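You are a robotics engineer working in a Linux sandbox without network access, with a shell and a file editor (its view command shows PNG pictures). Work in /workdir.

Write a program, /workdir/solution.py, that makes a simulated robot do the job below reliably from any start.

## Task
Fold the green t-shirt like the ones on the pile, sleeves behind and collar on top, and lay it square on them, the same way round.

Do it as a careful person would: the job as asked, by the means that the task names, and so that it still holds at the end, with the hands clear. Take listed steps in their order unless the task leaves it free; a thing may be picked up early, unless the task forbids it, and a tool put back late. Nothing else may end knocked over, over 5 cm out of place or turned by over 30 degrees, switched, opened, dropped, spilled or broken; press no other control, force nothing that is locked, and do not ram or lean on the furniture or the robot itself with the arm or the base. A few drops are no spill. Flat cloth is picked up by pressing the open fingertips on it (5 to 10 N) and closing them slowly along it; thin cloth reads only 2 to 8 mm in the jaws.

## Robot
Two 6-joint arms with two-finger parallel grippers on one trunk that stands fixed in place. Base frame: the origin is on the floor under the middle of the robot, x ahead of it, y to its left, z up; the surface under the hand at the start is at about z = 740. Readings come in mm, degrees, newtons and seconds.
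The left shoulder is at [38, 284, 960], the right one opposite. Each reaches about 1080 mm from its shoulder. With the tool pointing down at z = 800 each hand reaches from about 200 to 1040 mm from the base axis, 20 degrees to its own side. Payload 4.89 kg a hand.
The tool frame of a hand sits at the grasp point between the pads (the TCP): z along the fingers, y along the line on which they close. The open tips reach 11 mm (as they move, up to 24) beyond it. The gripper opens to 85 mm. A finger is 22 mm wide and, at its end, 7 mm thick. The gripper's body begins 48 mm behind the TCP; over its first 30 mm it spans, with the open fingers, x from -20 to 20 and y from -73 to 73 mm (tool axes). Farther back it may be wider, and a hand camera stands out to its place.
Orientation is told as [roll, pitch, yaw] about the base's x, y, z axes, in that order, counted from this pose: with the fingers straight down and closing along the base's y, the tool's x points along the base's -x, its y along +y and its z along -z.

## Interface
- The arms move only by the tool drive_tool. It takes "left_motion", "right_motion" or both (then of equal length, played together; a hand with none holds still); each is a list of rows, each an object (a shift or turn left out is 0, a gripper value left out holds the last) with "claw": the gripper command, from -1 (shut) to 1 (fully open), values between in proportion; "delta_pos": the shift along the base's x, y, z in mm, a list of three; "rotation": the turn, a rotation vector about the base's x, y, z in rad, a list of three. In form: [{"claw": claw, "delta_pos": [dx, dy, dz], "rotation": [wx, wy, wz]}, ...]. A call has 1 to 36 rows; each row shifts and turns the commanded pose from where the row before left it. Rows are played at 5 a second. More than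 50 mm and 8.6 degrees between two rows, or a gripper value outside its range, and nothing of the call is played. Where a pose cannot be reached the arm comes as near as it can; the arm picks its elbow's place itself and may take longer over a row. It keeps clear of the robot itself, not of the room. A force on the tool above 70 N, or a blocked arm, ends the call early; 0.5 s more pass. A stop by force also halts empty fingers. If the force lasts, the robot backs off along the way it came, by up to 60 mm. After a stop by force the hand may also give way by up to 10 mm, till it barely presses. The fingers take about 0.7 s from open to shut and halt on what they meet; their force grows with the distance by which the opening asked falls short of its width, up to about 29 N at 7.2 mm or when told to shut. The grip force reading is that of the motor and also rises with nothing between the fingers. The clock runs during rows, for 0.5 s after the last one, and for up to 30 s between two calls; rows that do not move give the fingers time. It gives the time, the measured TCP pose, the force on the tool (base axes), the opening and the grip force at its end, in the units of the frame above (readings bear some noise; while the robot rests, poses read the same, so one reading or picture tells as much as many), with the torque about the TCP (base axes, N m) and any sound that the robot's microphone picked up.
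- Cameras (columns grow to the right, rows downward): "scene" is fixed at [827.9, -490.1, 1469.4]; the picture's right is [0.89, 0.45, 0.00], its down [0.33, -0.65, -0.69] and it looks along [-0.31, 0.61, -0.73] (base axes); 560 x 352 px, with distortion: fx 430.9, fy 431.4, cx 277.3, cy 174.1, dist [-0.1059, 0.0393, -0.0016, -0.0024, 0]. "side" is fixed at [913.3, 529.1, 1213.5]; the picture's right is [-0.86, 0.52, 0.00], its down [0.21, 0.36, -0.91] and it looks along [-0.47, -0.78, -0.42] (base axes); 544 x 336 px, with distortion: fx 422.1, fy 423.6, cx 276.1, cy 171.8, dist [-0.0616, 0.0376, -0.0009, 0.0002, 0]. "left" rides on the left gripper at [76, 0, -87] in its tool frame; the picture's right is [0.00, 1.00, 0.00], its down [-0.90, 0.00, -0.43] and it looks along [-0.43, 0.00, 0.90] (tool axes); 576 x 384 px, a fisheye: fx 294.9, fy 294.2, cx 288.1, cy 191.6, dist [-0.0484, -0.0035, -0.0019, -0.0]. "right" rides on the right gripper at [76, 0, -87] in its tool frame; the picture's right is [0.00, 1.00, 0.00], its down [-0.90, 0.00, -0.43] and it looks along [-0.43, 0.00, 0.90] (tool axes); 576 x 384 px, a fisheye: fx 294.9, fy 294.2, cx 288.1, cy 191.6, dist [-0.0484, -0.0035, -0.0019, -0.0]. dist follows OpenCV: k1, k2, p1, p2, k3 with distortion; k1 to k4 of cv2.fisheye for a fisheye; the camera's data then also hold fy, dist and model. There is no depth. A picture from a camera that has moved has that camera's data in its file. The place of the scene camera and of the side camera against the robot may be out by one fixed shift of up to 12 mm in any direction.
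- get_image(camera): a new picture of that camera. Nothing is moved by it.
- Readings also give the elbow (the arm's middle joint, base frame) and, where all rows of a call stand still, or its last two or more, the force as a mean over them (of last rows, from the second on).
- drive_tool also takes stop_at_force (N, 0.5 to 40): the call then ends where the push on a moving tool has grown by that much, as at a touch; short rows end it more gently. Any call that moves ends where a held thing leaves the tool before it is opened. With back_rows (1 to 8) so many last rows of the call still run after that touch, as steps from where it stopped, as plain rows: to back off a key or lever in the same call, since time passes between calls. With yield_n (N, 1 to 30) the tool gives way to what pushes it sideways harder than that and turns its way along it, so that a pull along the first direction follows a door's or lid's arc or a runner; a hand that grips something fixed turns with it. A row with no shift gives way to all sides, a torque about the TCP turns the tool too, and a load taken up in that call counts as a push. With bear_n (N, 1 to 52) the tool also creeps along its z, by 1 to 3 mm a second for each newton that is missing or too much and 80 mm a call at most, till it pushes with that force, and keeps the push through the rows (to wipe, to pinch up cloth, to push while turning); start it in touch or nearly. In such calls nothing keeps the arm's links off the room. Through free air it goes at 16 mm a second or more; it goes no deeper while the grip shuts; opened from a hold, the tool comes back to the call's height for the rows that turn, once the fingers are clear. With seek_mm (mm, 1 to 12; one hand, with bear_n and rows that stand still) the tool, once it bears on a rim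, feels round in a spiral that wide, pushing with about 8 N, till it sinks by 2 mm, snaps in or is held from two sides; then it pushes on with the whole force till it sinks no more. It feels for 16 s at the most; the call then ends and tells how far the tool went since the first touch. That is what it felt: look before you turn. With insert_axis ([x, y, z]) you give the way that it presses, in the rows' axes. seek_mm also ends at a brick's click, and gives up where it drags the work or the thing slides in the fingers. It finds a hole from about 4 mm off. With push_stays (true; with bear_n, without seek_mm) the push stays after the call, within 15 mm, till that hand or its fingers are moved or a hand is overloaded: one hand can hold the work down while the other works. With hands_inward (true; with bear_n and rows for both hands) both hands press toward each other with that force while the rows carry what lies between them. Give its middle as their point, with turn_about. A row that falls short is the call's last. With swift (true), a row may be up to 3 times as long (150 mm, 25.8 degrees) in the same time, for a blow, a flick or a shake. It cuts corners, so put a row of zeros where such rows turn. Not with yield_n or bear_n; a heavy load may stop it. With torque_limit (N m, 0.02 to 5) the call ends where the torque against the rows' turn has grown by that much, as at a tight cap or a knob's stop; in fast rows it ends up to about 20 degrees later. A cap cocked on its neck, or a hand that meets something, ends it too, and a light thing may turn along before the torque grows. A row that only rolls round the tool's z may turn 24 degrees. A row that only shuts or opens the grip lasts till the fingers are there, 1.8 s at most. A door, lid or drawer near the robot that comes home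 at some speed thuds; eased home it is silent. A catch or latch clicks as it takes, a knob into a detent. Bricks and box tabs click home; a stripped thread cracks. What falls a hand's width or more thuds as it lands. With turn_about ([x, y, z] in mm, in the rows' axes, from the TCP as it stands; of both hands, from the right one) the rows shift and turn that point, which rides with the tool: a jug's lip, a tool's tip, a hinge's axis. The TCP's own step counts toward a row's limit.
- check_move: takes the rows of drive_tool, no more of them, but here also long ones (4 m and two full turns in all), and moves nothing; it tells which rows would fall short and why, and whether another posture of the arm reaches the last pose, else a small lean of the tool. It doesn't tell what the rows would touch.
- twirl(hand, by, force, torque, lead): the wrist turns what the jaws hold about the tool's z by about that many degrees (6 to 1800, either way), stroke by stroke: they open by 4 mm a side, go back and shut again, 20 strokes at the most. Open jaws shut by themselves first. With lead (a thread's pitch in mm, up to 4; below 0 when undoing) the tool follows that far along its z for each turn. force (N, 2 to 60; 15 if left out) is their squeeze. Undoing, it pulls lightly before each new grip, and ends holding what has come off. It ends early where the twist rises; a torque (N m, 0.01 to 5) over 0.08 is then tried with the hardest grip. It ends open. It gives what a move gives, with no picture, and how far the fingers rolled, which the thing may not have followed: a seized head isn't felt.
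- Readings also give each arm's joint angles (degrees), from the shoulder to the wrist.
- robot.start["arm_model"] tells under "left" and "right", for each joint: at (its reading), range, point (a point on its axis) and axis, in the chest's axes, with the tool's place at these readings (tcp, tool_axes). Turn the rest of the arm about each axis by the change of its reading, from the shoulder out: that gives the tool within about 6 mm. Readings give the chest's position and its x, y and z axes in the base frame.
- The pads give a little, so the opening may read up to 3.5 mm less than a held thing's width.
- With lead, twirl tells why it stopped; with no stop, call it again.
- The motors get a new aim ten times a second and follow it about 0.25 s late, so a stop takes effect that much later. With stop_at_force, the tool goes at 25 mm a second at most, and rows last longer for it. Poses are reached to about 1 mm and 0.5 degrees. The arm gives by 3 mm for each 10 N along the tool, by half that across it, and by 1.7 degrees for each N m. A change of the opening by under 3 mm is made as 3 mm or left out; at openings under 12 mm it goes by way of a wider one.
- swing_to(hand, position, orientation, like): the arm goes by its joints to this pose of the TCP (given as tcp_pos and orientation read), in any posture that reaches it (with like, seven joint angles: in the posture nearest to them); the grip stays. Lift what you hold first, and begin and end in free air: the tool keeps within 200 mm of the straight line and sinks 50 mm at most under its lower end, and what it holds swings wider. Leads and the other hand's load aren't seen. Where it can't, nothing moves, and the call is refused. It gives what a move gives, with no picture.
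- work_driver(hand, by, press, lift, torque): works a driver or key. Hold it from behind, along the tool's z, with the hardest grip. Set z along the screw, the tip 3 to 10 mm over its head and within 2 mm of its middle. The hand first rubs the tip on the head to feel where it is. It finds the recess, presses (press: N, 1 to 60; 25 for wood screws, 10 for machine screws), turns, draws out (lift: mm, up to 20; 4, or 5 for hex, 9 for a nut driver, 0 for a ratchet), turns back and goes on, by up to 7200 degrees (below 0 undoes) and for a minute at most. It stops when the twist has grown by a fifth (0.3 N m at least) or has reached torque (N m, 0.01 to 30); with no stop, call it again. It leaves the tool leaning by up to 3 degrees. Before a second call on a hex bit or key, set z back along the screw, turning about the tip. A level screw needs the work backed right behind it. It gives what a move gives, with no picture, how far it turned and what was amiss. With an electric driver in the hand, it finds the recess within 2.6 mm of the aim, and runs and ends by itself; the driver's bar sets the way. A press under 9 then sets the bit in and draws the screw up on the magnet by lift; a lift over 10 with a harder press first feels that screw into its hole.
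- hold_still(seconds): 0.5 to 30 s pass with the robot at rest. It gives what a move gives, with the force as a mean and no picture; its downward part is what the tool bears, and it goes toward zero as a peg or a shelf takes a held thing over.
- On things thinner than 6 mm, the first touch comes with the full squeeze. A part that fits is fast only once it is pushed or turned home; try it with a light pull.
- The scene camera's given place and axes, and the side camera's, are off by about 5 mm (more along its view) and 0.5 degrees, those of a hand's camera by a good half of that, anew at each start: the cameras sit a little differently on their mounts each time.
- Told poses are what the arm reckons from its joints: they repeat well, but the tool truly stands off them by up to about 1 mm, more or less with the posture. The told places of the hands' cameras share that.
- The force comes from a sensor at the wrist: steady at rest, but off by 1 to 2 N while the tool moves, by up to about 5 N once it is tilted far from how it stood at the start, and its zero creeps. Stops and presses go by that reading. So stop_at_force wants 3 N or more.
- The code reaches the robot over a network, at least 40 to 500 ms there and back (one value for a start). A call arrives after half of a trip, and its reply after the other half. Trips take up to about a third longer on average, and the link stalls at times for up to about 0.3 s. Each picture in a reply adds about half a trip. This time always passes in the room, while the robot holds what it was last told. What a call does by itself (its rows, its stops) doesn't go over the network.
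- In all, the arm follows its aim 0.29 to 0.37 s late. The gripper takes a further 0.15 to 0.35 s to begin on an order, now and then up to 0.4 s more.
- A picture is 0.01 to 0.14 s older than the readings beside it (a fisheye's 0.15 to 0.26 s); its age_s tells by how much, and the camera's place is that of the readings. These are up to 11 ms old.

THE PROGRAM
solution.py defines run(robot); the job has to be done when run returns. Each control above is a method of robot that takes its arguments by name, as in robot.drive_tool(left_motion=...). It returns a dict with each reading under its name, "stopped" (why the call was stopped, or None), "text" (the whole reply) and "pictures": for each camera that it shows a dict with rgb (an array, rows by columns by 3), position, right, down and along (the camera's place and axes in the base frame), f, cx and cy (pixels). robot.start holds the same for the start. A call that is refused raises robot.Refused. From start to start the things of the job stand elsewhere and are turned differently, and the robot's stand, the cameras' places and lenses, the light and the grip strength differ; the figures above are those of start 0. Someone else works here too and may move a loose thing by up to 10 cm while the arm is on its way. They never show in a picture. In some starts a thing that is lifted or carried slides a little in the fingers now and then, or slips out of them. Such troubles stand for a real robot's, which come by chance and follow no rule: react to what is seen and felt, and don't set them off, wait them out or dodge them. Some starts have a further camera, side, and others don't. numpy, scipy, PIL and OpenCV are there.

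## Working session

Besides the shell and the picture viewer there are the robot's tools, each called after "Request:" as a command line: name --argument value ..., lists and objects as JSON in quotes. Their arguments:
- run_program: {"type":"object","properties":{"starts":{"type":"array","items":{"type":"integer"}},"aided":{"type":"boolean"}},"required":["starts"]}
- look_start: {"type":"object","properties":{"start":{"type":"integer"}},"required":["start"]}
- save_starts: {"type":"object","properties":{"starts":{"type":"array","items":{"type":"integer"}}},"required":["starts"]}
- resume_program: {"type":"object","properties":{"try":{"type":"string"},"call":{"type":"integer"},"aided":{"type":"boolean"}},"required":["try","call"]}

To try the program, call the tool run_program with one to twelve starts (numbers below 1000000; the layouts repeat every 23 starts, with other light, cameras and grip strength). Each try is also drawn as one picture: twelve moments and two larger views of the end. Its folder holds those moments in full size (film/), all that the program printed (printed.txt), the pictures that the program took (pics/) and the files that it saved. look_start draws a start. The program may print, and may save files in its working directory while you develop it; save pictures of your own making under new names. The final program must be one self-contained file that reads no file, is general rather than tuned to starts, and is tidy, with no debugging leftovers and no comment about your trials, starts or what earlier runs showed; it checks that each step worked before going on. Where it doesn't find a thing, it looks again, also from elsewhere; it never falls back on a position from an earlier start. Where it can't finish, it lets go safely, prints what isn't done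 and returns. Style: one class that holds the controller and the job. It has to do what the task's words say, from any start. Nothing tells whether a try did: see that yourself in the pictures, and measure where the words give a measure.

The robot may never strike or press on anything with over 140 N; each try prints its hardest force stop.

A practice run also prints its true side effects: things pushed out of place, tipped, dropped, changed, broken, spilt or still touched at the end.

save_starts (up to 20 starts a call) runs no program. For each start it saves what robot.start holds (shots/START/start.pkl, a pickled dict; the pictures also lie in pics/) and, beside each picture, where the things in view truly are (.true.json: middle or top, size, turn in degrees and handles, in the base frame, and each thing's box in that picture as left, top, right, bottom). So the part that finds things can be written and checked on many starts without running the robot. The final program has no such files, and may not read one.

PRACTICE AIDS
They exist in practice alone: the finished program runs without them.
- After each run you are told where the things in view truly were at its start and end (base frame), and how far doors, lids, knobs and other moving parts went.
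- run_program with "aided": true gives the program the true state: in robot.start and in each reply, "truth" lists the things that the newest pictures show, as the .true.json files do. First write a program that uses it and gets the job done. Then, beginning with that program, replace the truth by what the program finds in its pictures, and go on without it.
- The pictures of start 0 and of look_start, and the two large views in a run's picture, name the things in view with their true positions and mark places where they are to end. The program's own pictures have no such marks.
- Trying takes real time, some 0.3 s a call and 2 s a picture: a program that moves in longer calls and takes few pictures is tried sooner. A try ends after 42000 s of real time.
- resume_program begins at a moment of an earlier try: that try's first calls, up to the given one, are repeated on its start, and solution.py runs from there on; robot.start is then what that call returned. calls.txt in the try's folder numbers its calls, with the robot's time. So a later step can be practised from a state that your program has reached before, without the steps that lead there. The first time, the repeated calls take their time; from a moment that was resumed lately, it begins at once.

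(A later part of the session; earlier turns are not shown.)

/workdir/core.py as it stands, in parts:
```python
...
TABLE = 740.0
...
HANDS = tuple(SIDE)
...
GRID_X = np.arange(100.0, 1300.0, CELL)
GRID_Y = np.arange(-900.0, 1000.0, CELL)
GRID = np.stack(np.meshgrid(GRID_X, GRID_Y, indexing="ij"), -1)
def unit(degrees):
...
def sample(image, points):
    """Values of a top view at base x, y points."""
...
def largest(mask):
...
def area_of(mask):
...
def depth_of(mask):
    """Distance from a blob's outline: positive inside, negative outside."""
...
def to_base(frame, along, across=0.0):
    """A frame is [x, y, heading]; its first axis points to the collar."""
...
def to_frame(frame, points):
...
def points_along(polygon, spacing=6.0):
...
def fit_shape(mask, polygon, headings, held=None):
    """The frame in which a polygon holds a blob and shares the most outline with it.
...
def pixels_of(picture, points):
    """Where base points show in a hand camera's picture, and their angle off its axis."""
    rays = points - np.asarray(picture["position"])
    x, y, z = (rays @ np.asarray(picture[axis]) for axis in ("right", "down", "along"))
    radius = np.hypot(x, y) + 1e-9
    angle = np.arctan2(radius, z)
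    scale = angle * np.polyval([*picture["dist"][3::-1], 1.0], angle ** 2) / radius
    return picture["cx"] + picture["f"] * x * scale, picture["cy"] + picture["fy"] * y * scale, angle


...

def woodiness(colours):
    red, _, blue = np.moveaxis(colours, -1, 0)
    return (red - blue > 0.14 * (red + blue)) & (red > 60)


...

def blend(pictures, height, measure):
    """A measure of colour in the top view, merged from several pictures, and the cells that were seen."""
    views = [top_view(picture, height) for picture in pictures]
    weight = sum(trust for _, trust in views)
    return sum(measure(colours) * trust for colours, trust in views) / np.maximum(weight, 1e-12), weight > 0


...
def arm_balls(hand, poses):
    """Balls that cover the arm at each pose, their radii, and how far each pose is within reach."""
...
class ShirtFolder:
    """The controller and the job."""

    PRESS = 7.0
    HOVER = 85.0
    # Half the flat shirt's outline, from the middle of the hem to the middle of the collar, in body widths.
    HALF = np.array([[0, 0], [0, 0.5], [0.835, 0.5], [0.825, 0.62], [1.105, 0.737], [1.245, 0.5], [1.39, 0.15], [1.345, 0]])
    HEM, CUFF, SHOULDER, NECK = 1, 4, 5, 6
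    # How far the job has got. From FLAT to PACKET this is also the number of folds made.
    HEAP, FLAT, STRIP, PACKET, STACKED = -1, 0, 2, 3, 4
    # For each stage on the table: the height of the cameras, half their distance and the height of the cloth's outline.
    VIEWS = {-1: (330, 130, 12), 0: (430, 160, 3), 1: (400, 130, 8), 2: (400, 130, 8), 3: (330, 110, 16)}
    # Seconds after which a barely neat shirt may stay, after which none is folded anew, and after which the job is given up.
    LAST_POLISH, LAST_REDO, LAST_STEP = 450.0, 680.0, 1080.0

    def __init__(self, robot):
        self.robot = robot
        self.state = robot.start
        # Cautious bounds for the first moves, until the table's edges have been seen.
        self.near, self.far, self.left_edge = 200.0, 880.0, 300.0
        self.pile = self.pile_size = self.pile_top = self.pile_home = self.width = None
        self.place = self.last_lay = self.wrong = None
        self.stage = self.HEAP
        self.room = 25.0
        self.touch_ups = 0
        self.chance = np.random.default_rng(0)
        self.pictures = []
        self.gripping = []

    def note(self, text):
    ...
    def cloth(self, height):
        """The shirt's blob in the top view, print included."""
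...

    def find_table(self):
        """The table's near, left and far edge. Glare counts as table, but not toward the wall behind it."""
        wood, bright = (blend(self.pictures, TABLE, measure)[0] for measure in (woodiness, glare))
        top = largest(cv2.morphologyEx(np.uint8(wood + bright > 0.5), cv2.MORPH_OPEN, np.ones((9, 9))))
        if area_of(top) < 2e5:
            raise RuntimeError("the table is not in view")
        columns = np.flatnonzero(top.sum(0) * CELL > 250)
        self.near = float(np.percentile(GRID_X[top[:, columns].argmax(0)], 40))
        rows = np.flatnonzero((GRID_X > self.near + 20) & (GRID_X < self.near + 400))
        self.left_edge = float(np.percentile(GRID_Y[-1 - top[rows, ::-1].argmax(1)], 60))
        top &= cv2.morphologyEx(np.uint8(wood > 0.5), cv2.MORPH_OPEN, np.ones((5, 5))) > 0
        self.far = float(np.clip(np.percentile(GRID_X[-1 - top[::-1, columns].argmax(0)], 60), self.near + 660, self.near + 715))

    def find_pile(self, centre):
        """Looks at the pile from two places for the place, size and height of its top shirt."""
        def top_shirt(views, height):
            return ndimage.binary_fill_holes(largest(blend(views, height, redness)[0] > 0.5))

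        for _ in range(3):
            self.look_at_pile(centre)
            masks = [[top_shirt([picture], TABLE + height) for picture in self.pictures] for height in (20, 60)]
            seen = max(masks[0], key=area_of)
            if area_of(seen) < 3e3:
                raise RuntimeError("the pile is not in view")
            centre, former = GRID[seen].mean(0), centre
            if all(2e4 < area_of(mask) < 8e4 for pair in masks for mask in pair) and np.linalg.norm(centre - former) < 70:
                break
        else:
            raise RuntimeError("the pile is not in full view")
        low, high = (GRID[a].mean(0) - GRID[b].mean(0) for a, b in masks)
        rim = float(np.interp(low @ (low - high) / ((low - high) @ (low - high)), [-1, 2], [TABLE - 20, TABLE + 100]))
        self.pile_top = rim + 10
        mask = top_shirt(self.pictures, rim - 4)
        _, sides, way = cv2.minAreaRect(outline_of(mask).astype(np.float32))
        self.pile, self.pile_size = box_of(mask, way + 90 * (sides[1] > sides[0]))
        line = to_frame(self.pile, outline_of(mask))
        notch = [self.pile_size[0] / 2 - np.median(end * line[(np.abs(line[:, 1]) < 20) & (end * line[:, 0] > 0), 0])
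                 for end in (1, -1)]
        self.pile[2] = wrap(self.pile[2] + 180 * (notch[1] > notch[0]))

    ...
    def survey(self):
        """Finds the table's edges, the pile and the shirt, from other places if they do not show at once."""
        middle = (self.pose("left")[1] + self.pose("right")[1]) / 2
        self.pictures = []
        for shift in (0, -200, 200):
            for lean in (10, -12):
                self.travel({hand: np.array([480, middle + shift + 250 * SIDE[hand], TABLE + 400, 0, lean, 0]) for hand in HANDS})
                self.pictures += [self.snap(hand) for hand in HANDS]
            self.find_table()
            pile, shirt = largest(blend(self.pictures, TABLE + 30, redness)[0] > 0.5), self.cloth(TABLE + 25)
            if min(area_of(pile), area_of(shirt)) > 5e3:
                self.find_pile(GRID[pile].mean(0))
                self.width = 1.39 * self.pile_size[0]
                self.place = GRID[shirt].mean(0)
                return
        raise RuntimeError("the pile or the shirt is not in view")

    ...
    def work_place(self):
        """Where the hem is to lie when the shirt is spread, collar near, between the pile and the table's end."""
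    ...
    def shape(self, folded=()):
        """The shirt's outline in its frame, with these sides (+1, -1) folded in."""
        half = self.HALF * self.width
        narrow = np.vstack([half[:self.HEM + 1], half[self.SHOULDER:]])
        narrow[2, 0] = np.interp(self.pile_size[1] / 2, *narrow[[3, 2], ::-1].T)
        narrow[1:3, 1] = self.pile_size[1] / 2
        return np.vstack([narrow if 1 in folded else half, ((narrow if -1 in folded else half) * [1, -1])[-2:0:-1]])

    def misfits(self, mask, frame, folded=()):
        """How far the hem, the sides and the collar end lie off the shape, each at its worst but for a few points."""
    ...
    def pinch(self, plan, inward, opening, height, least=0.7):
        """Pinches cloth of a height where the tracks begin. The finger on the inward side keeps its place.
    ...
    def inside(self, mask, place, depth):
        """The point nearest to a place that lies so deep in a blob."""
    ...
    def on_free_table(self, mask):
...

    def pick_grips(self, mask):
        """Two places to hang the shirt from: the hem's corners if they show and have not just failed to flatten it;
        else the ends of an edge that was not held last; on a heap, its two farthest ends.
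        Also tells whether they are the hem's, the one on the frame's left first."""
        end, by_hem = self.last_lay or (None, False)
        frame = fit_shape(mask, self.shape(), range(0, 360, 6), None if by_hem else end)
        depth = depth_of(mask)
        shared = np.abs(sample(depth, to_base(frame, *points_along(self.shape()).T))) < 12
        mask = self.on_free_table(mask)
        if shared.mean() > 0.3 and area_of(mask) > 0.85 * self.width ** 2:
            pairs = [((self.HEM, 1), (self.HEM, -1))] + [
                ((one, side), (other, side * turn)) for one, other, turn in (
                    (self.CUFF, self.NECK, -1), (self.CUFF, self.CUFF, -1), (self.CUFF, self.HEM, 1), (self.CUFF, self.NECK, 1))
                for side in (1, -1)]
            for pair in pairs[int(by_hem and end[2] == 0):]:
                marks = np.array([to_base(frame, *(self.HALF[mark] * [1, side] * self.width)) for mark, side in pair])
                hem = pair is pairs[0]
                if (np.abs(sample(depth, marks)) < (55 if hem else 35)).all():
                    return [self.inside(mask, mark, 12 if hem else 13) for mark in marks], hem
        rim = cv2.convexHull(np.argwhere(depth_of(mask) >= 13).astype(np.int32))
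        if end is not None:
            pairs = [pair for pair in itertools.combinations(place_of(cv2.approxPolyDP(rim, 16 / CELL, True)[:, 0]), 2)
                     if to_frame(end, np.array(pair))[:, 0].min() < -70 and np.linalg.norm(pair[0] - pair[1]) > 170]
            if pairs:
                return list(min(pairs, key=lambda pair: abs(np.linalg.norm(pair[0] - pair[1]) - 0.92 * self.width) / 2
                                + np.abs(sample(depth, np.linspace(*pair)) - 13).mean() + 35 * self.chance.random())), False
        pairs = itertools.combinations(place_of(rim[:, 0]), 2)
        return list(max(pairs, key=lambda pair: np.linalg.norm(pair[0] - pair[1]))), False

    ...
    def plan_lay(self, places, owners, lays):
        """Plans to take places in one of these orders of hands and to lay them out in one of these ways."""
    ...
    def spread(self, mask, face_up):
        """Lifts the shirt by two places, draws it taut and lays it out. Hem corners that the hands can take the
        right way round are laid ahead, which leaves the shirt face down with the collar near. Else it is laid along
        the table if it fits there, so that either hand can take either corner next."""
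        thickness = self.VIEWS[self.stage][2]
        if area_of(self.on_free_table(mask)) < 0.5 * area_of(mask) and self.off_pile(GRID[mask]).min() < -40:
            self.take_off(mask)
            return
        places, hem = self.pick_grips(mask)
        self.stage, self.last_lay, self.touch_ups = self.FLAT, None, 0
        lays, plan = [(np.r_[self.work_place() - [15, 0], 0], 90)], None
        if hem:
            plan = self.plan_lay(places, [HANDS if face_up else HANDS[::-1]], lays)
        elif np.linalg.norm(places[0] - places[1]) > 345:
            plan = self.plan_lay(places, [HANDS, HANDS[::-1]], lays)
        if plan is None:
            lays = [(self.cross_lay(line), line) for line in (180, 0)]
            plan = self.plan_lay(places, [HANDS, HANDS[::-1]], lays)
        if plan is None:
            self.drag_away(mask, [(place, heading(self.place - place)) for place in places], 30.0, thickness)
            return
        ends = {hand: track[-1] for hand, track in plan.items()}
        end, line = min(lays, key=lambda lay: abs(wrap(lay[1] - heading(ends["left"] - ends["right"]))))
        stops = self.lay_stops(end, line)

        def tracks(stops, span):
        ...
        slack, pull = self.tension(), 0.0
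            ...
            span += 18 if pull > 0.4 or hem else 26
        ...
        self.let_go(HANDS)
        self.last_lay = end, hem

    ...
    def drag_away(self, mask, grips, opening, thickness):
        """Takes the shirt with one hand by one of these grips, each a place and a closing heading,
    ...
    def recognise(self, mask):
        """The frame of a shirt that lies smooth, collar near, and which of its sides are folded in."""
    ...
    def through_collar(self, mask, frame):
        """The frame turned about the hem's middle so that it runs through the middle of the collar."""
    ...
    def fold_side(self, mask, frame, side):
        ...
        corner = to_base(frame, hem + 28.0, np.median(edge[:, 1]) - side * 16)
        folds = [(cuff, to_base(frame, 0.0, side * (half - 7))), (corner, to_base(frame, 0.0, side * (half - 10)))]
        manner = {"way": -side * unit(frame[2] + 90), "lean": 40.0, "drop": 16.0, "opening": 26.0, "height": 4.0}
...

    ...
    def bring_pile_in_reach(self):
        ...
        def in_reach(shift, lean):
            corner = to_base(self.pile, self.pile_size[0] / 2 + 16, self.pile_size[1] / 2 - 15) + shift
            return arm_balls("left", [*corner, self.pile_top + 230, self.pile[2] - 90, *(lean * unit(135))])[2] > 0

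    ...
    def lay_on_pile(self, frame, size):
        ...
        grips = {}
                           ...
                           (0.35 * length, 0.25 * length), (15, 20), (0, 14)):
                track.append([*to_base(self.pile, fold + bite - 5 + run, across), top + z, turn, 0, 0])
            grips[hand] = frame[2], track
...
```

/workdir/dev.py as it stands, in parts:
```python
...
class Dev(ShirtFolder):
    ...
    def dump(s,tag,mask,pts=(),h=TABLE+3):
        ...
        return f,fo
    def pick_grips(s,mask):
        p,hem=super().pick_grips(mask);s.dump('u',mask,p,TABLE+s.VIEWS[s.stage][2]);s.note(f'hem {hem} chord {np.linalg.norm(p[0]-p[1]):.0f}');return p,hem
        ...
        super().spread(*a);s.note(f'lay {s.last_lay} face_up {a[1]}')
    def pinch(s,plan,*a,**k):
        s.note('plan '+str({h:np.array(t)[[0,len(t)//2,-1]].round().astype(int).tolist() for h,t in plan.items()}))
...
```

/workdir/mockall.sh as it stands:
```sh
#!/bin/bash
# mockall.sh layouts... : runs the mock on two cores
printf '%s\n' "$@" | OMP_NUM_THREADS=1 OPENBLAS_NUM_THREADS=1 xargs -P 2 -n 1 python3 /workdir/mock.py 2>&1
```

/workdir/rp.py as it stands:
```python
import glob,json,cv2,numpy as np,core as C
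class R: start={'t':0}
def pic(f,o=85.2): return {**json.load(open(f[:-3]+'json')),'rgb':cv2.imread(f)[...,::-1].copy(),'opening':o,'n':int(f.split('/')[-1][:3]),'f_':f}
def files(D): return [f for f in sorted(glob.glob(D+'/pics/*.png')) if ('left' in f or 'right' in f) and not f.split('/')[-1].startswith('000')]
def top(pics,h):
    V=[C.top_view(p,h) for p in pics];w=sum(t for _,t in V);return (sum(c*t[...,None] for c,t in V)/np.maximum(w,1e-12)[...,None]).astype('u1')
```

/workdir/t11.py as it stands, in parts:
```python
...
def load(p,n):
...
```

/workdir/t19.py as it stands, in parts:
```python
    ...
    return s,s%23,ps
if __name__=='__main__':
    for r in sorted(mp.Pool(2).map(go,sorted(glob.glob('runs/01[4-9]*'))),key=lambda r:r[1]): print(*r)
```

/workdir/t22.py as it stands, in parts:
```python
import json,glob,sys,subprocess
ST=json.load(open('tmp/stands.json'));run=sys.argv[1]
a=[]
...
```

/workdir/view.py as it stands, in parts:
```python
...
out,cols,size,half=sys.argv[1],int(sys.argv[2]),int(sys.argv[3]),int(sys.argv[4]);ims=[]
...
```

```bash
cd /workdir && python3 - <<'E'
s=open('core.py').read()
def rep(a,b,n=1):
    global s
    assert s.count(a)==n,(a,s.count(a));s=s.replace(a,b)
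# table edges
rep(s[s.index("def woodiness(colours):"):s.index("def blend(")],'''def brightness(colours):
    return np.log(colours[..., 0] + 15)


def warmth(colours):
    red, _, blue = np.moveaxis(colours, -1, 0)
    return (red - blue) / (red + blue + 30)


''')
rep(s[s.index("    def find_table(self):"):s.index("    def find_pile(")],'''    def find_table(self, pile, shirt):
        """The table's edges round the places of the pile and the shirt. Each is the sharpest straight step in
        colour on its side: the wood is warmer than the wall and brighter than the floor."""
        def edge(measure, axis, sign, band, low, high):
            slopes, _ = blend(self.pictures, TABLE,
                              lambda colours: ndimage.gaussian_filter1d(measure(colours), 2.0, axis, order=1))
            places, across = (GRID_X, GRID_Y)[axis], (GRID_Y, GRID_X)[axis]
            steps = sign * np.median(slopes.compress((across > band[0]) & (across < band[1]), 1 - axis), 1 - axis)
            steps[(places < low) | (places > high)] = 0
            if steps.max() < 0.006:
                raise RuntimeError("the table's edges are not in view")
            return float(places[steps.argmax()])

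        band = pile[1], shirt[1] + 100
        self.far = edge(warmth, 0, -1, band, max(pile[0], shirt[0]) + 60, np.inf)
        self.near = edge(brightness, 0, 1, band, self.far - 730, self.far - 500)
        self.left_edge = edge(brightness, 1, -1, (self.near + 20, self.near + 400), shirt[1], np.inf)

''')
rep('''            self.find_table()
            pile, shirt = largest(blend(self.pictures, TABLE + 30, redness)[0] > 0.5), self.cloth(TABLE + 25)
            if min(area_of(pile), area_of(shirt)) > 5e3:
                self.find_pile(GRID[pile].mean(0))
                self.width = 1.39 * self.pile_size[0]
                self.place = GRID[shirt].mean(0)
                return
''','''            blobs = [largest(blend(self.pictures, TABLE + 28, measure)[0] > 0.5) for measure in (redness, greenness)]
            if min(map(area_of, blobs)) > 5e3:
                pile, shirt = (GRID[blob].mean(0) for blob in blobs)
                self.find_table(pile, shirt)
                self.find_pile(pile)
                self.width, self.place = 1.39 * self.pile_size[0], shirt
                return
''')
rep("    HALF = np.array([[0, 0], [0, 0.5], [0.835, 0.5], [0.825, 0.62], [1.105, 0.737], [1.245, 0.5], [1.39, 0.15], [1.345, 0]])",
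    "    HALF = np.array([[0, 0], [0, 0.515], [0.835, 0.515], [0.825, 0.635], [1.1, 0.75], [1.24, 0.515], [1.39, 0.15], [1.345, 0]])")
rep("in body widths.","in lengths of the hem.")
# reach
rep("        self.room = 25.0\n","        self.room, self.spare_reach = 25.0, 5.0\n")
rep("self.pile_size[0] / 2 + 16, self.pile_size[1] / 2 - 15) + shift","self.pile_size[0] / 2 + 20, self.pile_size[1] / 2 - 18) + shift")
rep('''            return arm_balls("left", [*corner, self.pile_top + 230, self.pile[2] - 90, *(lean * unit(135))])[2] > 0''',
    '''            pose = [*corner, self.pile_top + 232, self.pile[2] - 90, *(lean * unit(135))]
            return arm_balls("left", pose)[2] > self.spare_reach''')
rep("fold + bite - 5 + run","fold + bite - 1 + run")
rep('''        if plan is None:
            raise RuntimeError("the pile is out of reach")
        self.pinch(plan, {hand: unit(frame[2])''','''        if plan is None:
            self.spare_reach += 20
            raise RuntimeError("the pile is out of reach")
        self.pinch(plan, {hand: unit(frame[2])''')
open('core.py','w').write(s)
E
cp tmp/core_015.py old.py
cat > t14.py <<'E'
from rp import *
import multiprocessing as mp
ST=json.load(open('tmp/stands.json'))
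def go(D):
    s=int(D.split('start')[1]);f=C.ShirtFolder(R);f.pictures=P=[pic(x) for x in files(D)[:4]];T=ST[str(s%23)]
    f.find_table(*(C.GRID[C.largest(C.blend(P,768,m)[0]>0.5)].mean(0) for m in (C.redness,C.greenness)))
    return s,f.near-T['near'],f.far-T['near'],f.left_edge-T['left'],f.far-f.near
if __name__=='__main__':
    A=np.array(mp.Pool(2).map(go,sorted(glob.glob('runs/01[0-9]*')+glob.glob('runs/009*'))));print(len(A),A.min(0),np.median(A,0),A.max(0))
E
python3 t14.py
cat > t23.py <<'E'
from rp import *
import old as O, multiprocessing as mp
ST=json.load(open('tmp/stands.json'))
def go(D):
    s=int(D.split('start')[1]);T=ST[str(s%23)];fs=files(D);F=[]
    for M in(O,C):
        f=M.ShirtFolder(R);f.near,f.far,f.left_edge=T['near'],T['near']+695,T['left'];f.width=1.39*219;f.pile_size=np.array([219,177.]);f.pile=np.r_[T['pile'],T['yaw']];F.append(f)
    out=[];stage=0
    for a,b in zip(fs[4:],fs[5:]):
        if not('left' in a and 'right' in b): continue
        P=[pic(a),pic(b)]
        if P[1]['n']-P[0]['n']>1 or min(p['position'][2] for p in P)<1200: continue
        r=[]
        for f in F:
            f.pictures=P;f.stage=stage;m=f.cloth(740+f.VIEWS[stage][2]);g,fo=f.recognise(m)
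            if g is not None and not fo: g2=f.through_collar(m,g)
            else: g2=g
            r.append(None if g is None else (g2,fo,f.misfits(m,g,fo).round().astype(int).tolist()))
        if r[0] is None and r[1] is None: continue
        if r[0] is None or r[1] is None: out.append(f"st{stage} old {r[0] and r[0][2]} new {r[1] and r[1][2]}")
        else: out.append(f"st{len(r[0][1])} d{[int(round(C.to_frame(r[0][0],C.to_base(r[1][0],a))[1])) for a in(30,330)]} {r[0][2]}>{r[1][2]}")
        if r[0] is not None: stage=len(r[0][1])+1
        if stage==3: break
    return s,out
if __name__=='__main__':
    for s,o in mp.Pool(2).map(go,sorted(glob.glob('runs/01[5-6]*'))): print(s,' | '.join(o).replace(', ',','))
E
python3 t23.py
```

```text
77 [ 71. -18. 670. -26. 672.] [178.   0. 688.   0. 690.] [274.  14. 704.   8. 702.]
230 st0 d[-4,0] [5,14,6]>[5,6,7] | st1 d[2,2] [3,7,6]>[3,5,6] | st2 d[0,0] [7,1,5]>[7,1,5]
231 st0 d[0,0] [7,10,11]>[7,5,11] | st1 d[2,1] [5,6,9]>[5,4,9] | st2 d[0,0] [6,3,9]>[6,3,9]
233 st0 d[0,2] [3,9,9]>[3,4,10] | st1 d[2,1] [3,5,12]>[3,2,12] | st2 d[0,0] [5,4,11]>[5,4,11]
234 st0 d[0,-2] [3,7,7]>[3,3,7] | st1 d[4,1] [3,3,8]>[3,4,8] | st2 d[0,0] [5,3,7]>[5,3,7]
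239 st0 d[0,0] [3,9,11]>[4,4,10] | st1 d[3,-1] [4,8,9]>[3,5,8] | st2 d[0,0] [7,3,9]>[7,3,9]
240 st0 d[-2,0] [2,12,7]>[2,5,8] | st1 d[3,0] [2,9,9]>[1,5,9] | st2 d[0,0] [9,2,6]>[9,2,6]
241 st0 d[0,0] [2,8,8]>[2,4,8] | st1 d[2,1] [2,2,9]>[2,3,8] | st2 d[0,0] [5,2,7]>[5,2,7]
244 st0 d[0,0] [5,6,12]>[5,2,12] | st1 d[3,0] [4,8,8]>[3,6,8] | st2 d[0,0] [6,8,11]>[6,8,11]
245 st0 d[-2,3] [7,11,10]>[8,5,10] | st1 d[2,0] [4,8,11]>[4,5,10] | st2 d[0,0] [12,4,8]>[12,4,8]
247 st0 d[1,2] [4,5,6]>[4,2,6] | st1 d[4,0] [3,3,6]>[4,4,5] | st2 d[0,0] [6,1,6]>[6,1,6]
248 st0 d[-1,0] [14,5,6]>[14,6,6] | st1 d[2,1] [3,7,4]>[3,5,4] | st2 d[0,0] [6,4,8]>[6,4,8]
252 st0 d[1,1] [18,9,11]>[16,4,9] | st1 d[2,1] [15,8,10]>[15,5,10] | st2 d[0,0] [17,2,11]>[17,2,11]
255 st0 old None new [3,13,6] | st0 d[0,0] [5,6,11]>[6,3,10] | st1 d[0,1] [4,3,8]>[4,5,8] | st2 d[0,0] [4,6,7]>[4,6,7]
256 st0 d[1,-3] [5,5,14]>[5,3,13] | st1 d[3,-1] [6,8,16]>[5,5,15] | st2 d[0,0] [8,2,12]>[8,2,12]
258 st0 d[0,1] [5,9,10]>[5,3,9] | st1 d[3,1] [4,6,10]>[5,3,9] | st2 d[0,0] [12,3,8]>[12,3,8]
259 st0 d[-2,-1] [3,13,6]>[4,6,6] | st1 d[2,1] [2,4,7]>[3,2,7] | st2 d[0,0] [6,2,7]>[6,2,7]
260 st0 d[0,-1] [4,9,9]>[5,4,8]
261 
265 st0 d[-1,2] [8,13,7]>[8,6,7] | st1 d[0,0] [5,11,5]>[5,7,5] | st2 d[0,0] [7,2,5]>[7,2,5]
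266 st0 d[0,1] [4,8,9]>[5,3,9] | st1 d[2,2] [4,4,7]>[5,2,7]
269 st0 d[1,1] [2,6,12]>[2,2,12] | st1 d[3,1] [4,10,10]>[4,8,10] | st2 d[0,0] [7,12,12]>[7,12,12]
272 st0 d[-3,1] [4,15,12]>[4,6,11] | st1 d[3,0] [3,7,11]>[3,4,10] | st2 d[0,0] [7,3,9]>[7,3,9]
273 st0 d[0,1] [6,8,14]>[7,3,13] | st1 d[3,2] [4,5,11]>[4,3,11]
274 st0 d[-3,-2] [3,15,7]>[4,8,7] | st1 d[2,0] [3,9,6]>[3,6,6] | st2 d[0,0] [7,2,6]>[7,2,6]
```

```bash
cd /workdir && python3 - <<'E'
s=open('core.py').read()
def rep(a,b,n=1):
    global s
    assert s.count(a)==n,(a,s.count(a));s=s.replace(a,b)
rep("side * (half - 10)","side * (half - 9)")
rep('''    HEM, CUFF, SHOULDER, NECK = 1, 4, 5, 6
''','''    # Pairs of places on it to hang it from, in the same measure. Even pairs have the one on the frame's left first.
    HEM = np.array([[0, 0.515], [0, -0.515]])
    SHOULDERS = np.array([[1.27, 0.45], [1.27, -0.45]])
    CUFFS = np.array([[1.1, 0.75], [1.1, -0.75]])
''')
rep("np.vstack([half[:self.HEM + 1], half[self.SHOULDER:]])","np.vstack([half[:2], half[-3:]])")
rep(s[s.index("    def pick_grips(self, mask):"):s.index("        rim = cv2.convexHull(np.argwhere(depth_of(mask) >= 13)")],
'''    def pick_grips(self, mask):
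        """Two places to hang the shirt from, and which pair of the flat shirt's places they are, if any: the hem's
        corners if they show and have not just failed to flatten it; else the shoulders, which lets the hem fall free;
        else the ends of an edge that was not held last; on a heap, its two farthest ends."""
        end, held = self.last_lay or (None, None)
        frame = fit_shape(mask, self.shape(), range(0, 360, 6), None if held is self.HEM else end)
        depth = depth_of(mask)
        shared = np.abs(sample(depth, to_base(frame, *points_along(self.shape()).T))) < 12
        mask = self.on_free_table(mask)
        if shared.mean() > 0.3 and area_of(mask) > 0.85 * self.width ** 2:
            for pair in self.pairs()[int(held is self.HEM and end[2] == 0):]:
                marks = to_base(frame, *(pair.T * self.width))
                if (np.abs(sample(depth, marks)) < 55).all():
                    return [self.inside(mask, mark, 12) for mark in marks], pair
''')
rep("+ 35 * self.chance.random())), False","+ 35 * self.chance.random())), None")
rep("np.linalg.norm(pair[0] - pair[1]))), False","np.linalg.norm(pair[0] - pair[1]))), None")
rep('''    def pick_grips(self, mask):''','''    def pairs(self):
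        return [self.HEM, self.SHOULDERS]

    def pick_grips(self, mask):''')
rep('''        places, hem = self.pick_grips(mask)
''','''        places, pair = self.pick_grips(mask)
        hem = pair is self.HEM
''')
rep('''        if hem:
            plan = self.plan_lay''','''        if pair is not None:
            plan = self.plan_lay''')
rep("self.last_lay = end, hem","self.last_lay = end, pair")
open('core.py','w').write(s)

d=open('dev.py').read()
a=d.index("    def pick_grips(s,mask):");b=d.index("    def pinch(s,plan")
d=d[:a]+'''    SPOIL=();TOP='A';nlay=0;force=None
    def pairs(s):
        T=dict(A=s.SHOULDERS,B=np.array([[1.305,.36],[1.305,-.36]]),C=s.CUFFS,D=np.array([[1.17,.63],[1.17,-.63]]))
        return [s.HEM]+[T[k] for k in s.TOP]
    def pick_grips(s,mask):
        p,pair=super().pick_grips(mask);s.nlay+=1;tag='hem' if pair is s.HEM else 'free' if pair is None else 'top%d'%(100*pair[0,1])
        if s.force is not None:
            f,s.force=s.force,None;p=[s.inside(mask,to_base(f,*(np.array(m)*s.width)),13) for m in((1.1,.75),(1.39,-.15))];pair=None;tag='SPOILcross'
        elif s.SPOIL and s.SPOIL[0] in'ij' and pair is s.HEM:
            k=int(s.SPOIL[0]=='j');s.SPOIL=s.SPOIL[1:];c=GRID[mask].mean(0);u=(c-p[k])/np.linalg.norm(c-p[k]);p[k]=p[k]+65*u;tag='SPOILhem'
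        s.dump(tag,mask,p,TABLE+s.VIEWS[s.stage][2]);s.note(f'chord {np.linalg.norm(p[0]-p[1]):.0f}');return p,pair
    def spread(s,*a):
        super().spread(*a);s.note(f'lay {s.last_lay and s.last_lay[0].round()} face_up {a[1]}')
    def fold_side(s,mask,frame,side):
        if not s.MODE=='spoil': return super().fold_side(mask,frame,side)
        s.stage=0;s.note('IS FLAT')
        if s.state['t']>s.LAST_STEP-95: s.LAST_STEP=0;return
        k=(s.SPOIL or 'x')[0]
        if k in 'ij': s.last_lay=None;return s.spread(mask,False)
        s.SPOIL=s.SPOIL[1:]
        if k=='x': s.force=frame;s.spread(mask,False)
        else: s.drag_away(mask,[(s.inside(mask,to_base(frame,370.,20.),30),90.)],42.,3)
'''+d[b:]
open('dev.py','w').write(d)
E
cat > var.py <<'E'
VAR={'all':{'MODE':'spoil','LAST_STEP':400.0},
'278':{'TOP':'A','SPOIL':'ixx'},'283':{'TOP':'A','SPOIL':'jdx'},'292':{'TOP':'A','SPOIL':'xxx'},'287':{'TOP':'A','SPOIL':'xdx'},
'284':{'TOP':'B','SPOIL':'ixx'},'296':{'TOP':'B','SPOIL':'jdx'},'281':{'TOP':'B','SPOIL':'xxx'},'290':{'TOP':'B','SPOIL':'xdx'},
'282':{'TOP':'CD','SPOIL':'ixx'},'279':{'TOP':'CD','SPOIL':'jdx'},'276':{'TOP':'CD','SPOIL':'xxx'},'298':{'TOP':'CD','SPOIL':'xdx'}}
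E
cat > t24.py <<'E'
from rp import *
import sys
# plans for shoulder grips on the recorded failed hem lays
ST=json.load(open('tmp/stands.json'));import os;os.makedirs('tmp/lk2',exist_ok=True)
for n in '255_05 255_07 255_10 255_13 255_17 255_20 269_03 269_14 269_17 269_22 269_24 255_03'.split():
    d=dict(np.load(f'tmp/lk/{n}.npz'));m=d['mask'];f=C.ShirtFolder(R);f.near,f.far,f.left_edge=d['table'];f.width=304.4;f.pile_size=np.array([219,177.]);f.pile=d['pile'][:3];f.pile_top=782
    end=np.r_[f.work_place()-[15,0],0];f.last_lay=end,f.HEM;p,pair=f.pick_grips(m)
    plan=f.plan_lay(p,[C.HANDS[::-1]],[(end,90)])
    print(n,None if pair is None else pair[0],np.round(p).tolist(),plan and {h:np.round(t[0]).tolist() for h,t in plan.items()})
    d['pts']=np.array(p);np.savez(f'tmp/lk2/{n}.npz',**d)
E
python3 t24.py; python3 view.py tmp/a.jpg 6 260 330 tmp/lk2/*.npz
```

```text
255_05 [1.27 0.45] [[562.0, -112.0], [520.0, 98.0]] {'left': [520.0, 98.0, 740.0, -79.0, 0.0, 0.0], 'right': [562.0, -112.0, 740.0, 101.0, 0.0, 0.0]}
255_07 [1.27 0.45] [[548.0, -86.0], [564.0, 132.0]] {'left': [564.0, 132.0, 740.0, -94.0, 0.0, 0.0], 'right': [548.0, -86.0, 740.0, 86.0, 0.0, 0.0]}
255_10 [1.27 0.45] [[548.0, -124.0], [538.0, 116.0]] {'left': [538.0, 116.0, 740.0, -88.0, 0.0, 0.0], 'right': [548.0, -124.0, 740.0, 92.0, 0.0, 0.0]}
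255_13 [1.27 0.45] [[548.0, -122.0], [534.0, 110.0]] {'left': [534.0, 110.0, 740.0, -87.0, 0.0, 0.0], 'right': [548.0, -122.0, 740.0, 93.0, 0.0, 0.0]}
255_17 [1.27 0.45] [[560.0, -110.0], [546.0, 94.0]] {'left': [546.0, 94.0, 740.0, -86.0, 0.0, 0.0], 'right': [560.0, -110.0, 740.0, 94.0, 0.0, 0.0]}
255_20 [1.27 0.45] [[526.0, -104.0], [466.0, 130.0]] {'left': [466.0, 130.0, 740.0, -76.0, 0.0, 0.0], 'right': [526.0, -104.0, 740.0, 104.0, 0.0, 0.0]}
269_03 [1.27 0.45] [[504.0, -116.0], [480.0, 136.0]] {'left': [480.0, 136.0, 740.0, -85.0, 0.0, 0.0], 'right': [504.0, -116.0, 740.0, 95.0, 0.0, 0.0]}
269_14 [1.27 0.45] [[512.0, -92.0], [494.0, 140.0]] {'left': [494.0, 140.0, 740.0, -86.0, 0.0, 0.0], 'right': [512.0, -92.0, 740.0, 94.0, 0.0, 0.0]}
269_17 [1.27 0.45] [[478.0, -42.0], [516.0, 162.0]] {'left': [516.0, 162.0, 740.0, -101.0, 0.0, 0.0], 'right': [478.0, -42.0, 740.0, 79.0, 0.0, 0.0]}
269_22 [1.27 0.45] [[490.0, -86.0], [486.0, 132.0]] {'left': [486.0, 132.0, 740.0, -89.0, 0.0, 0.0], 'right': [490.0, -86.0, 740.0, 91.0, 0.0, 0.0]}
269_24 [1.27 0.45] [[510.0, -138.0], [480.0, 118.0]] {'left': [480.0, 118.0, 740.0, -83.0, 0.0, 0.0], 'right': [510.0, -138.0, 740.0, 97.0, 0.0, 0.0]}
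255_03 [1.27 0.45] [[522.0, -138.0], [522.0, 124.0]] {'left': [522.0, 124.0, 740.0, -90.0, 0.0, 0.0], 'right': [522.0, -138.0, 740.0, 90.0, 0.0, 0.0]}
```

View /workdir/tmp/a.jpg

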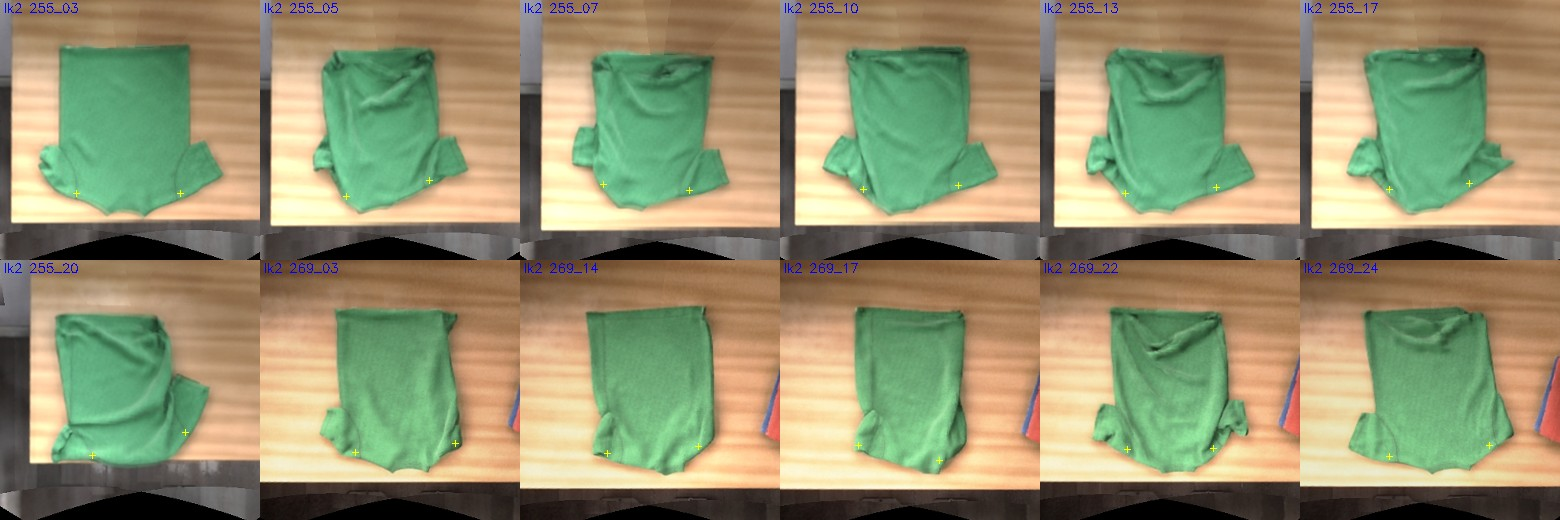

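```bash
cd /workdir && cat core.py dev.py var.py > solution.py && ./mockall.sh 278 283 296 282 | tail -20; for k in 283 282; do grep -v "plan\|pinched\|let go" tmp/mock/$k/log.txt | cut -c1-130 | head -32; cat tmp/mock/$k/tb.txt 2>/dev/null | tail -12; done
```

```text
not done: the shirt is not folded and on the pile
RESULT 278 stage 6 t 410 calls 168 room 23 slack 1 pile off [0. 0.] setbacks 0 cpu 54
not done: the shirt is not folded and on the pile
RESULT 283 stage 6 t 434 calls 174 room 27 slack -1 pile off [0. 0.] setbacks 0 cpu 150
not done: the shirt is not folded and on the pile
RESULT 296 stage 5 t 406 calls 163 room 21 slack 0 pile off [0. 0.] setbacks 0 cpu 100
not done: the shirt is not folded and on the pile
RESULT 282 stage 0 t 420 calls 160 room 22 slack 0 pile off [0. 0.] setbacks 0 cpu 99
[0s w0] VAR {'TOP': 'A', 'SPOIL': 'jdx'}
[10s w2] pile [ 722. -378.  -11.] [220. 178.] top 788 table 516 1218 412 | red [722.0, -378.0] 0
[13s w3] spreading the shirt
[13s w3] view 1 free area 34 top None open None
[13s w3] chord 230
[39s w16] lay [706. 212.  90.] face_up False
[42s w17] nofit stage 0 [833.  76. 188.] mis [24. 25. 89.]
[42s w17] spreading the shirt
[42s w17] view 2 SPOILhem area 119 top None open None
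[42s w17] chord 250
[69s w27] lay [951.  10.   0.] face_up False
[73s w28] view 3 flat area 139 top None open None
[73s w28] fit [966.  10. 180.] mis [1. 1. 2.]
[73s w28] fold 1 of 3
[73s w28] IS FLAT
[73s w28] drag away
[95s w29] view 4 flat area 139 top None open None
[95s w29] fit [966.  10. 180.] mis [1. 1. 3.]
[95s w29] fold 1 of 3
[95s w29] IS FLAT
[95s w30] view 5 SPOILcross area 139 top None open None
[95s w30] chord 268
[122s w55] lay [706. 212.  90.] face_up False
[126s w56] nofit stage 0 [966.   8. 180.] mis [ 1. 69. 11.]
[126s w56] spreading the shirt
[126s w57] view 6 top45 area 107 top None open None
[126s w57] chord 253
[161s w71] lay [951.  10.   0.] face_up False
[164s w72] nofit stage 0 [964.  76. 180.] mis [ 57. 134.  59.]
[164s w72] spreading the shirt
[164s w72] view 7 free area 74 top None open None
[164s w72] chord 356
[0s w0] VAR {'TOP': 'CD', 'SPOIL': 'ixx'}
[10s w3] pile [ 808. -503.   26.] [219. 178.] top 788 table 496 1198 332 | red [808.0, -502.0] 0
[13s w3] spreading the shirt
[13s w3] view 1 free area 34 top None open None
[13s w3] chord 230
[38s w11] lay [686. 212.  90.] face_up False
[42s w12] nofit stage 0 [813.  76. 189.] mis [23. 25. 88.]
[42s w12] spreading the shirt
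[42s w12] view 2 SPOILhem area 119 top None open None
[42s w12] chord 254
[68s w14] lay [930.   0.   0.] face_up False
[71s w15] view 3 flat area 139 top None open None
[71s w15] fit [944.   0. 180.] mis [1. 0. 1.]
[71s w15] fold 1 of 3
[71s w15] IS FLAT
[71s w15] view 4 SPOILcross area 139 top None open None
[71s w15] chord 268
[98s w32] lay [686. 212.  90.] face_up False
[101s w33] nofit stage 0 [944.  -2. 180.] mis [ 1. 68.  8.]
[101s w33] spreading the shirt
[101s w34] view 5 free area 107 top None open None
[101s w34] chord 340
[127s w36] lay [686. 212.  90.] face_up False
[130s w37] nofit stage 0 [940.  69. 181.] mis [ 59. 134.  57.]
[130s w37] spreading the shirt
[130s w37] view 6 free area 74 top None open None
[130s w37] chord 344
[155s w40] lay [686. 212.  90.] face_up False
[159s w40] nofit stage 0 [744.  70. 180.] mis [ 60. 136. 212.]
[159s w40] spreading the shirt
[159s w41] view 7 free area 38 top None open None
[159s w41] chord 199
```

```bash
cd /workdir && cp solution.py tmp/sol_017.py
```

```text
(no output)
```

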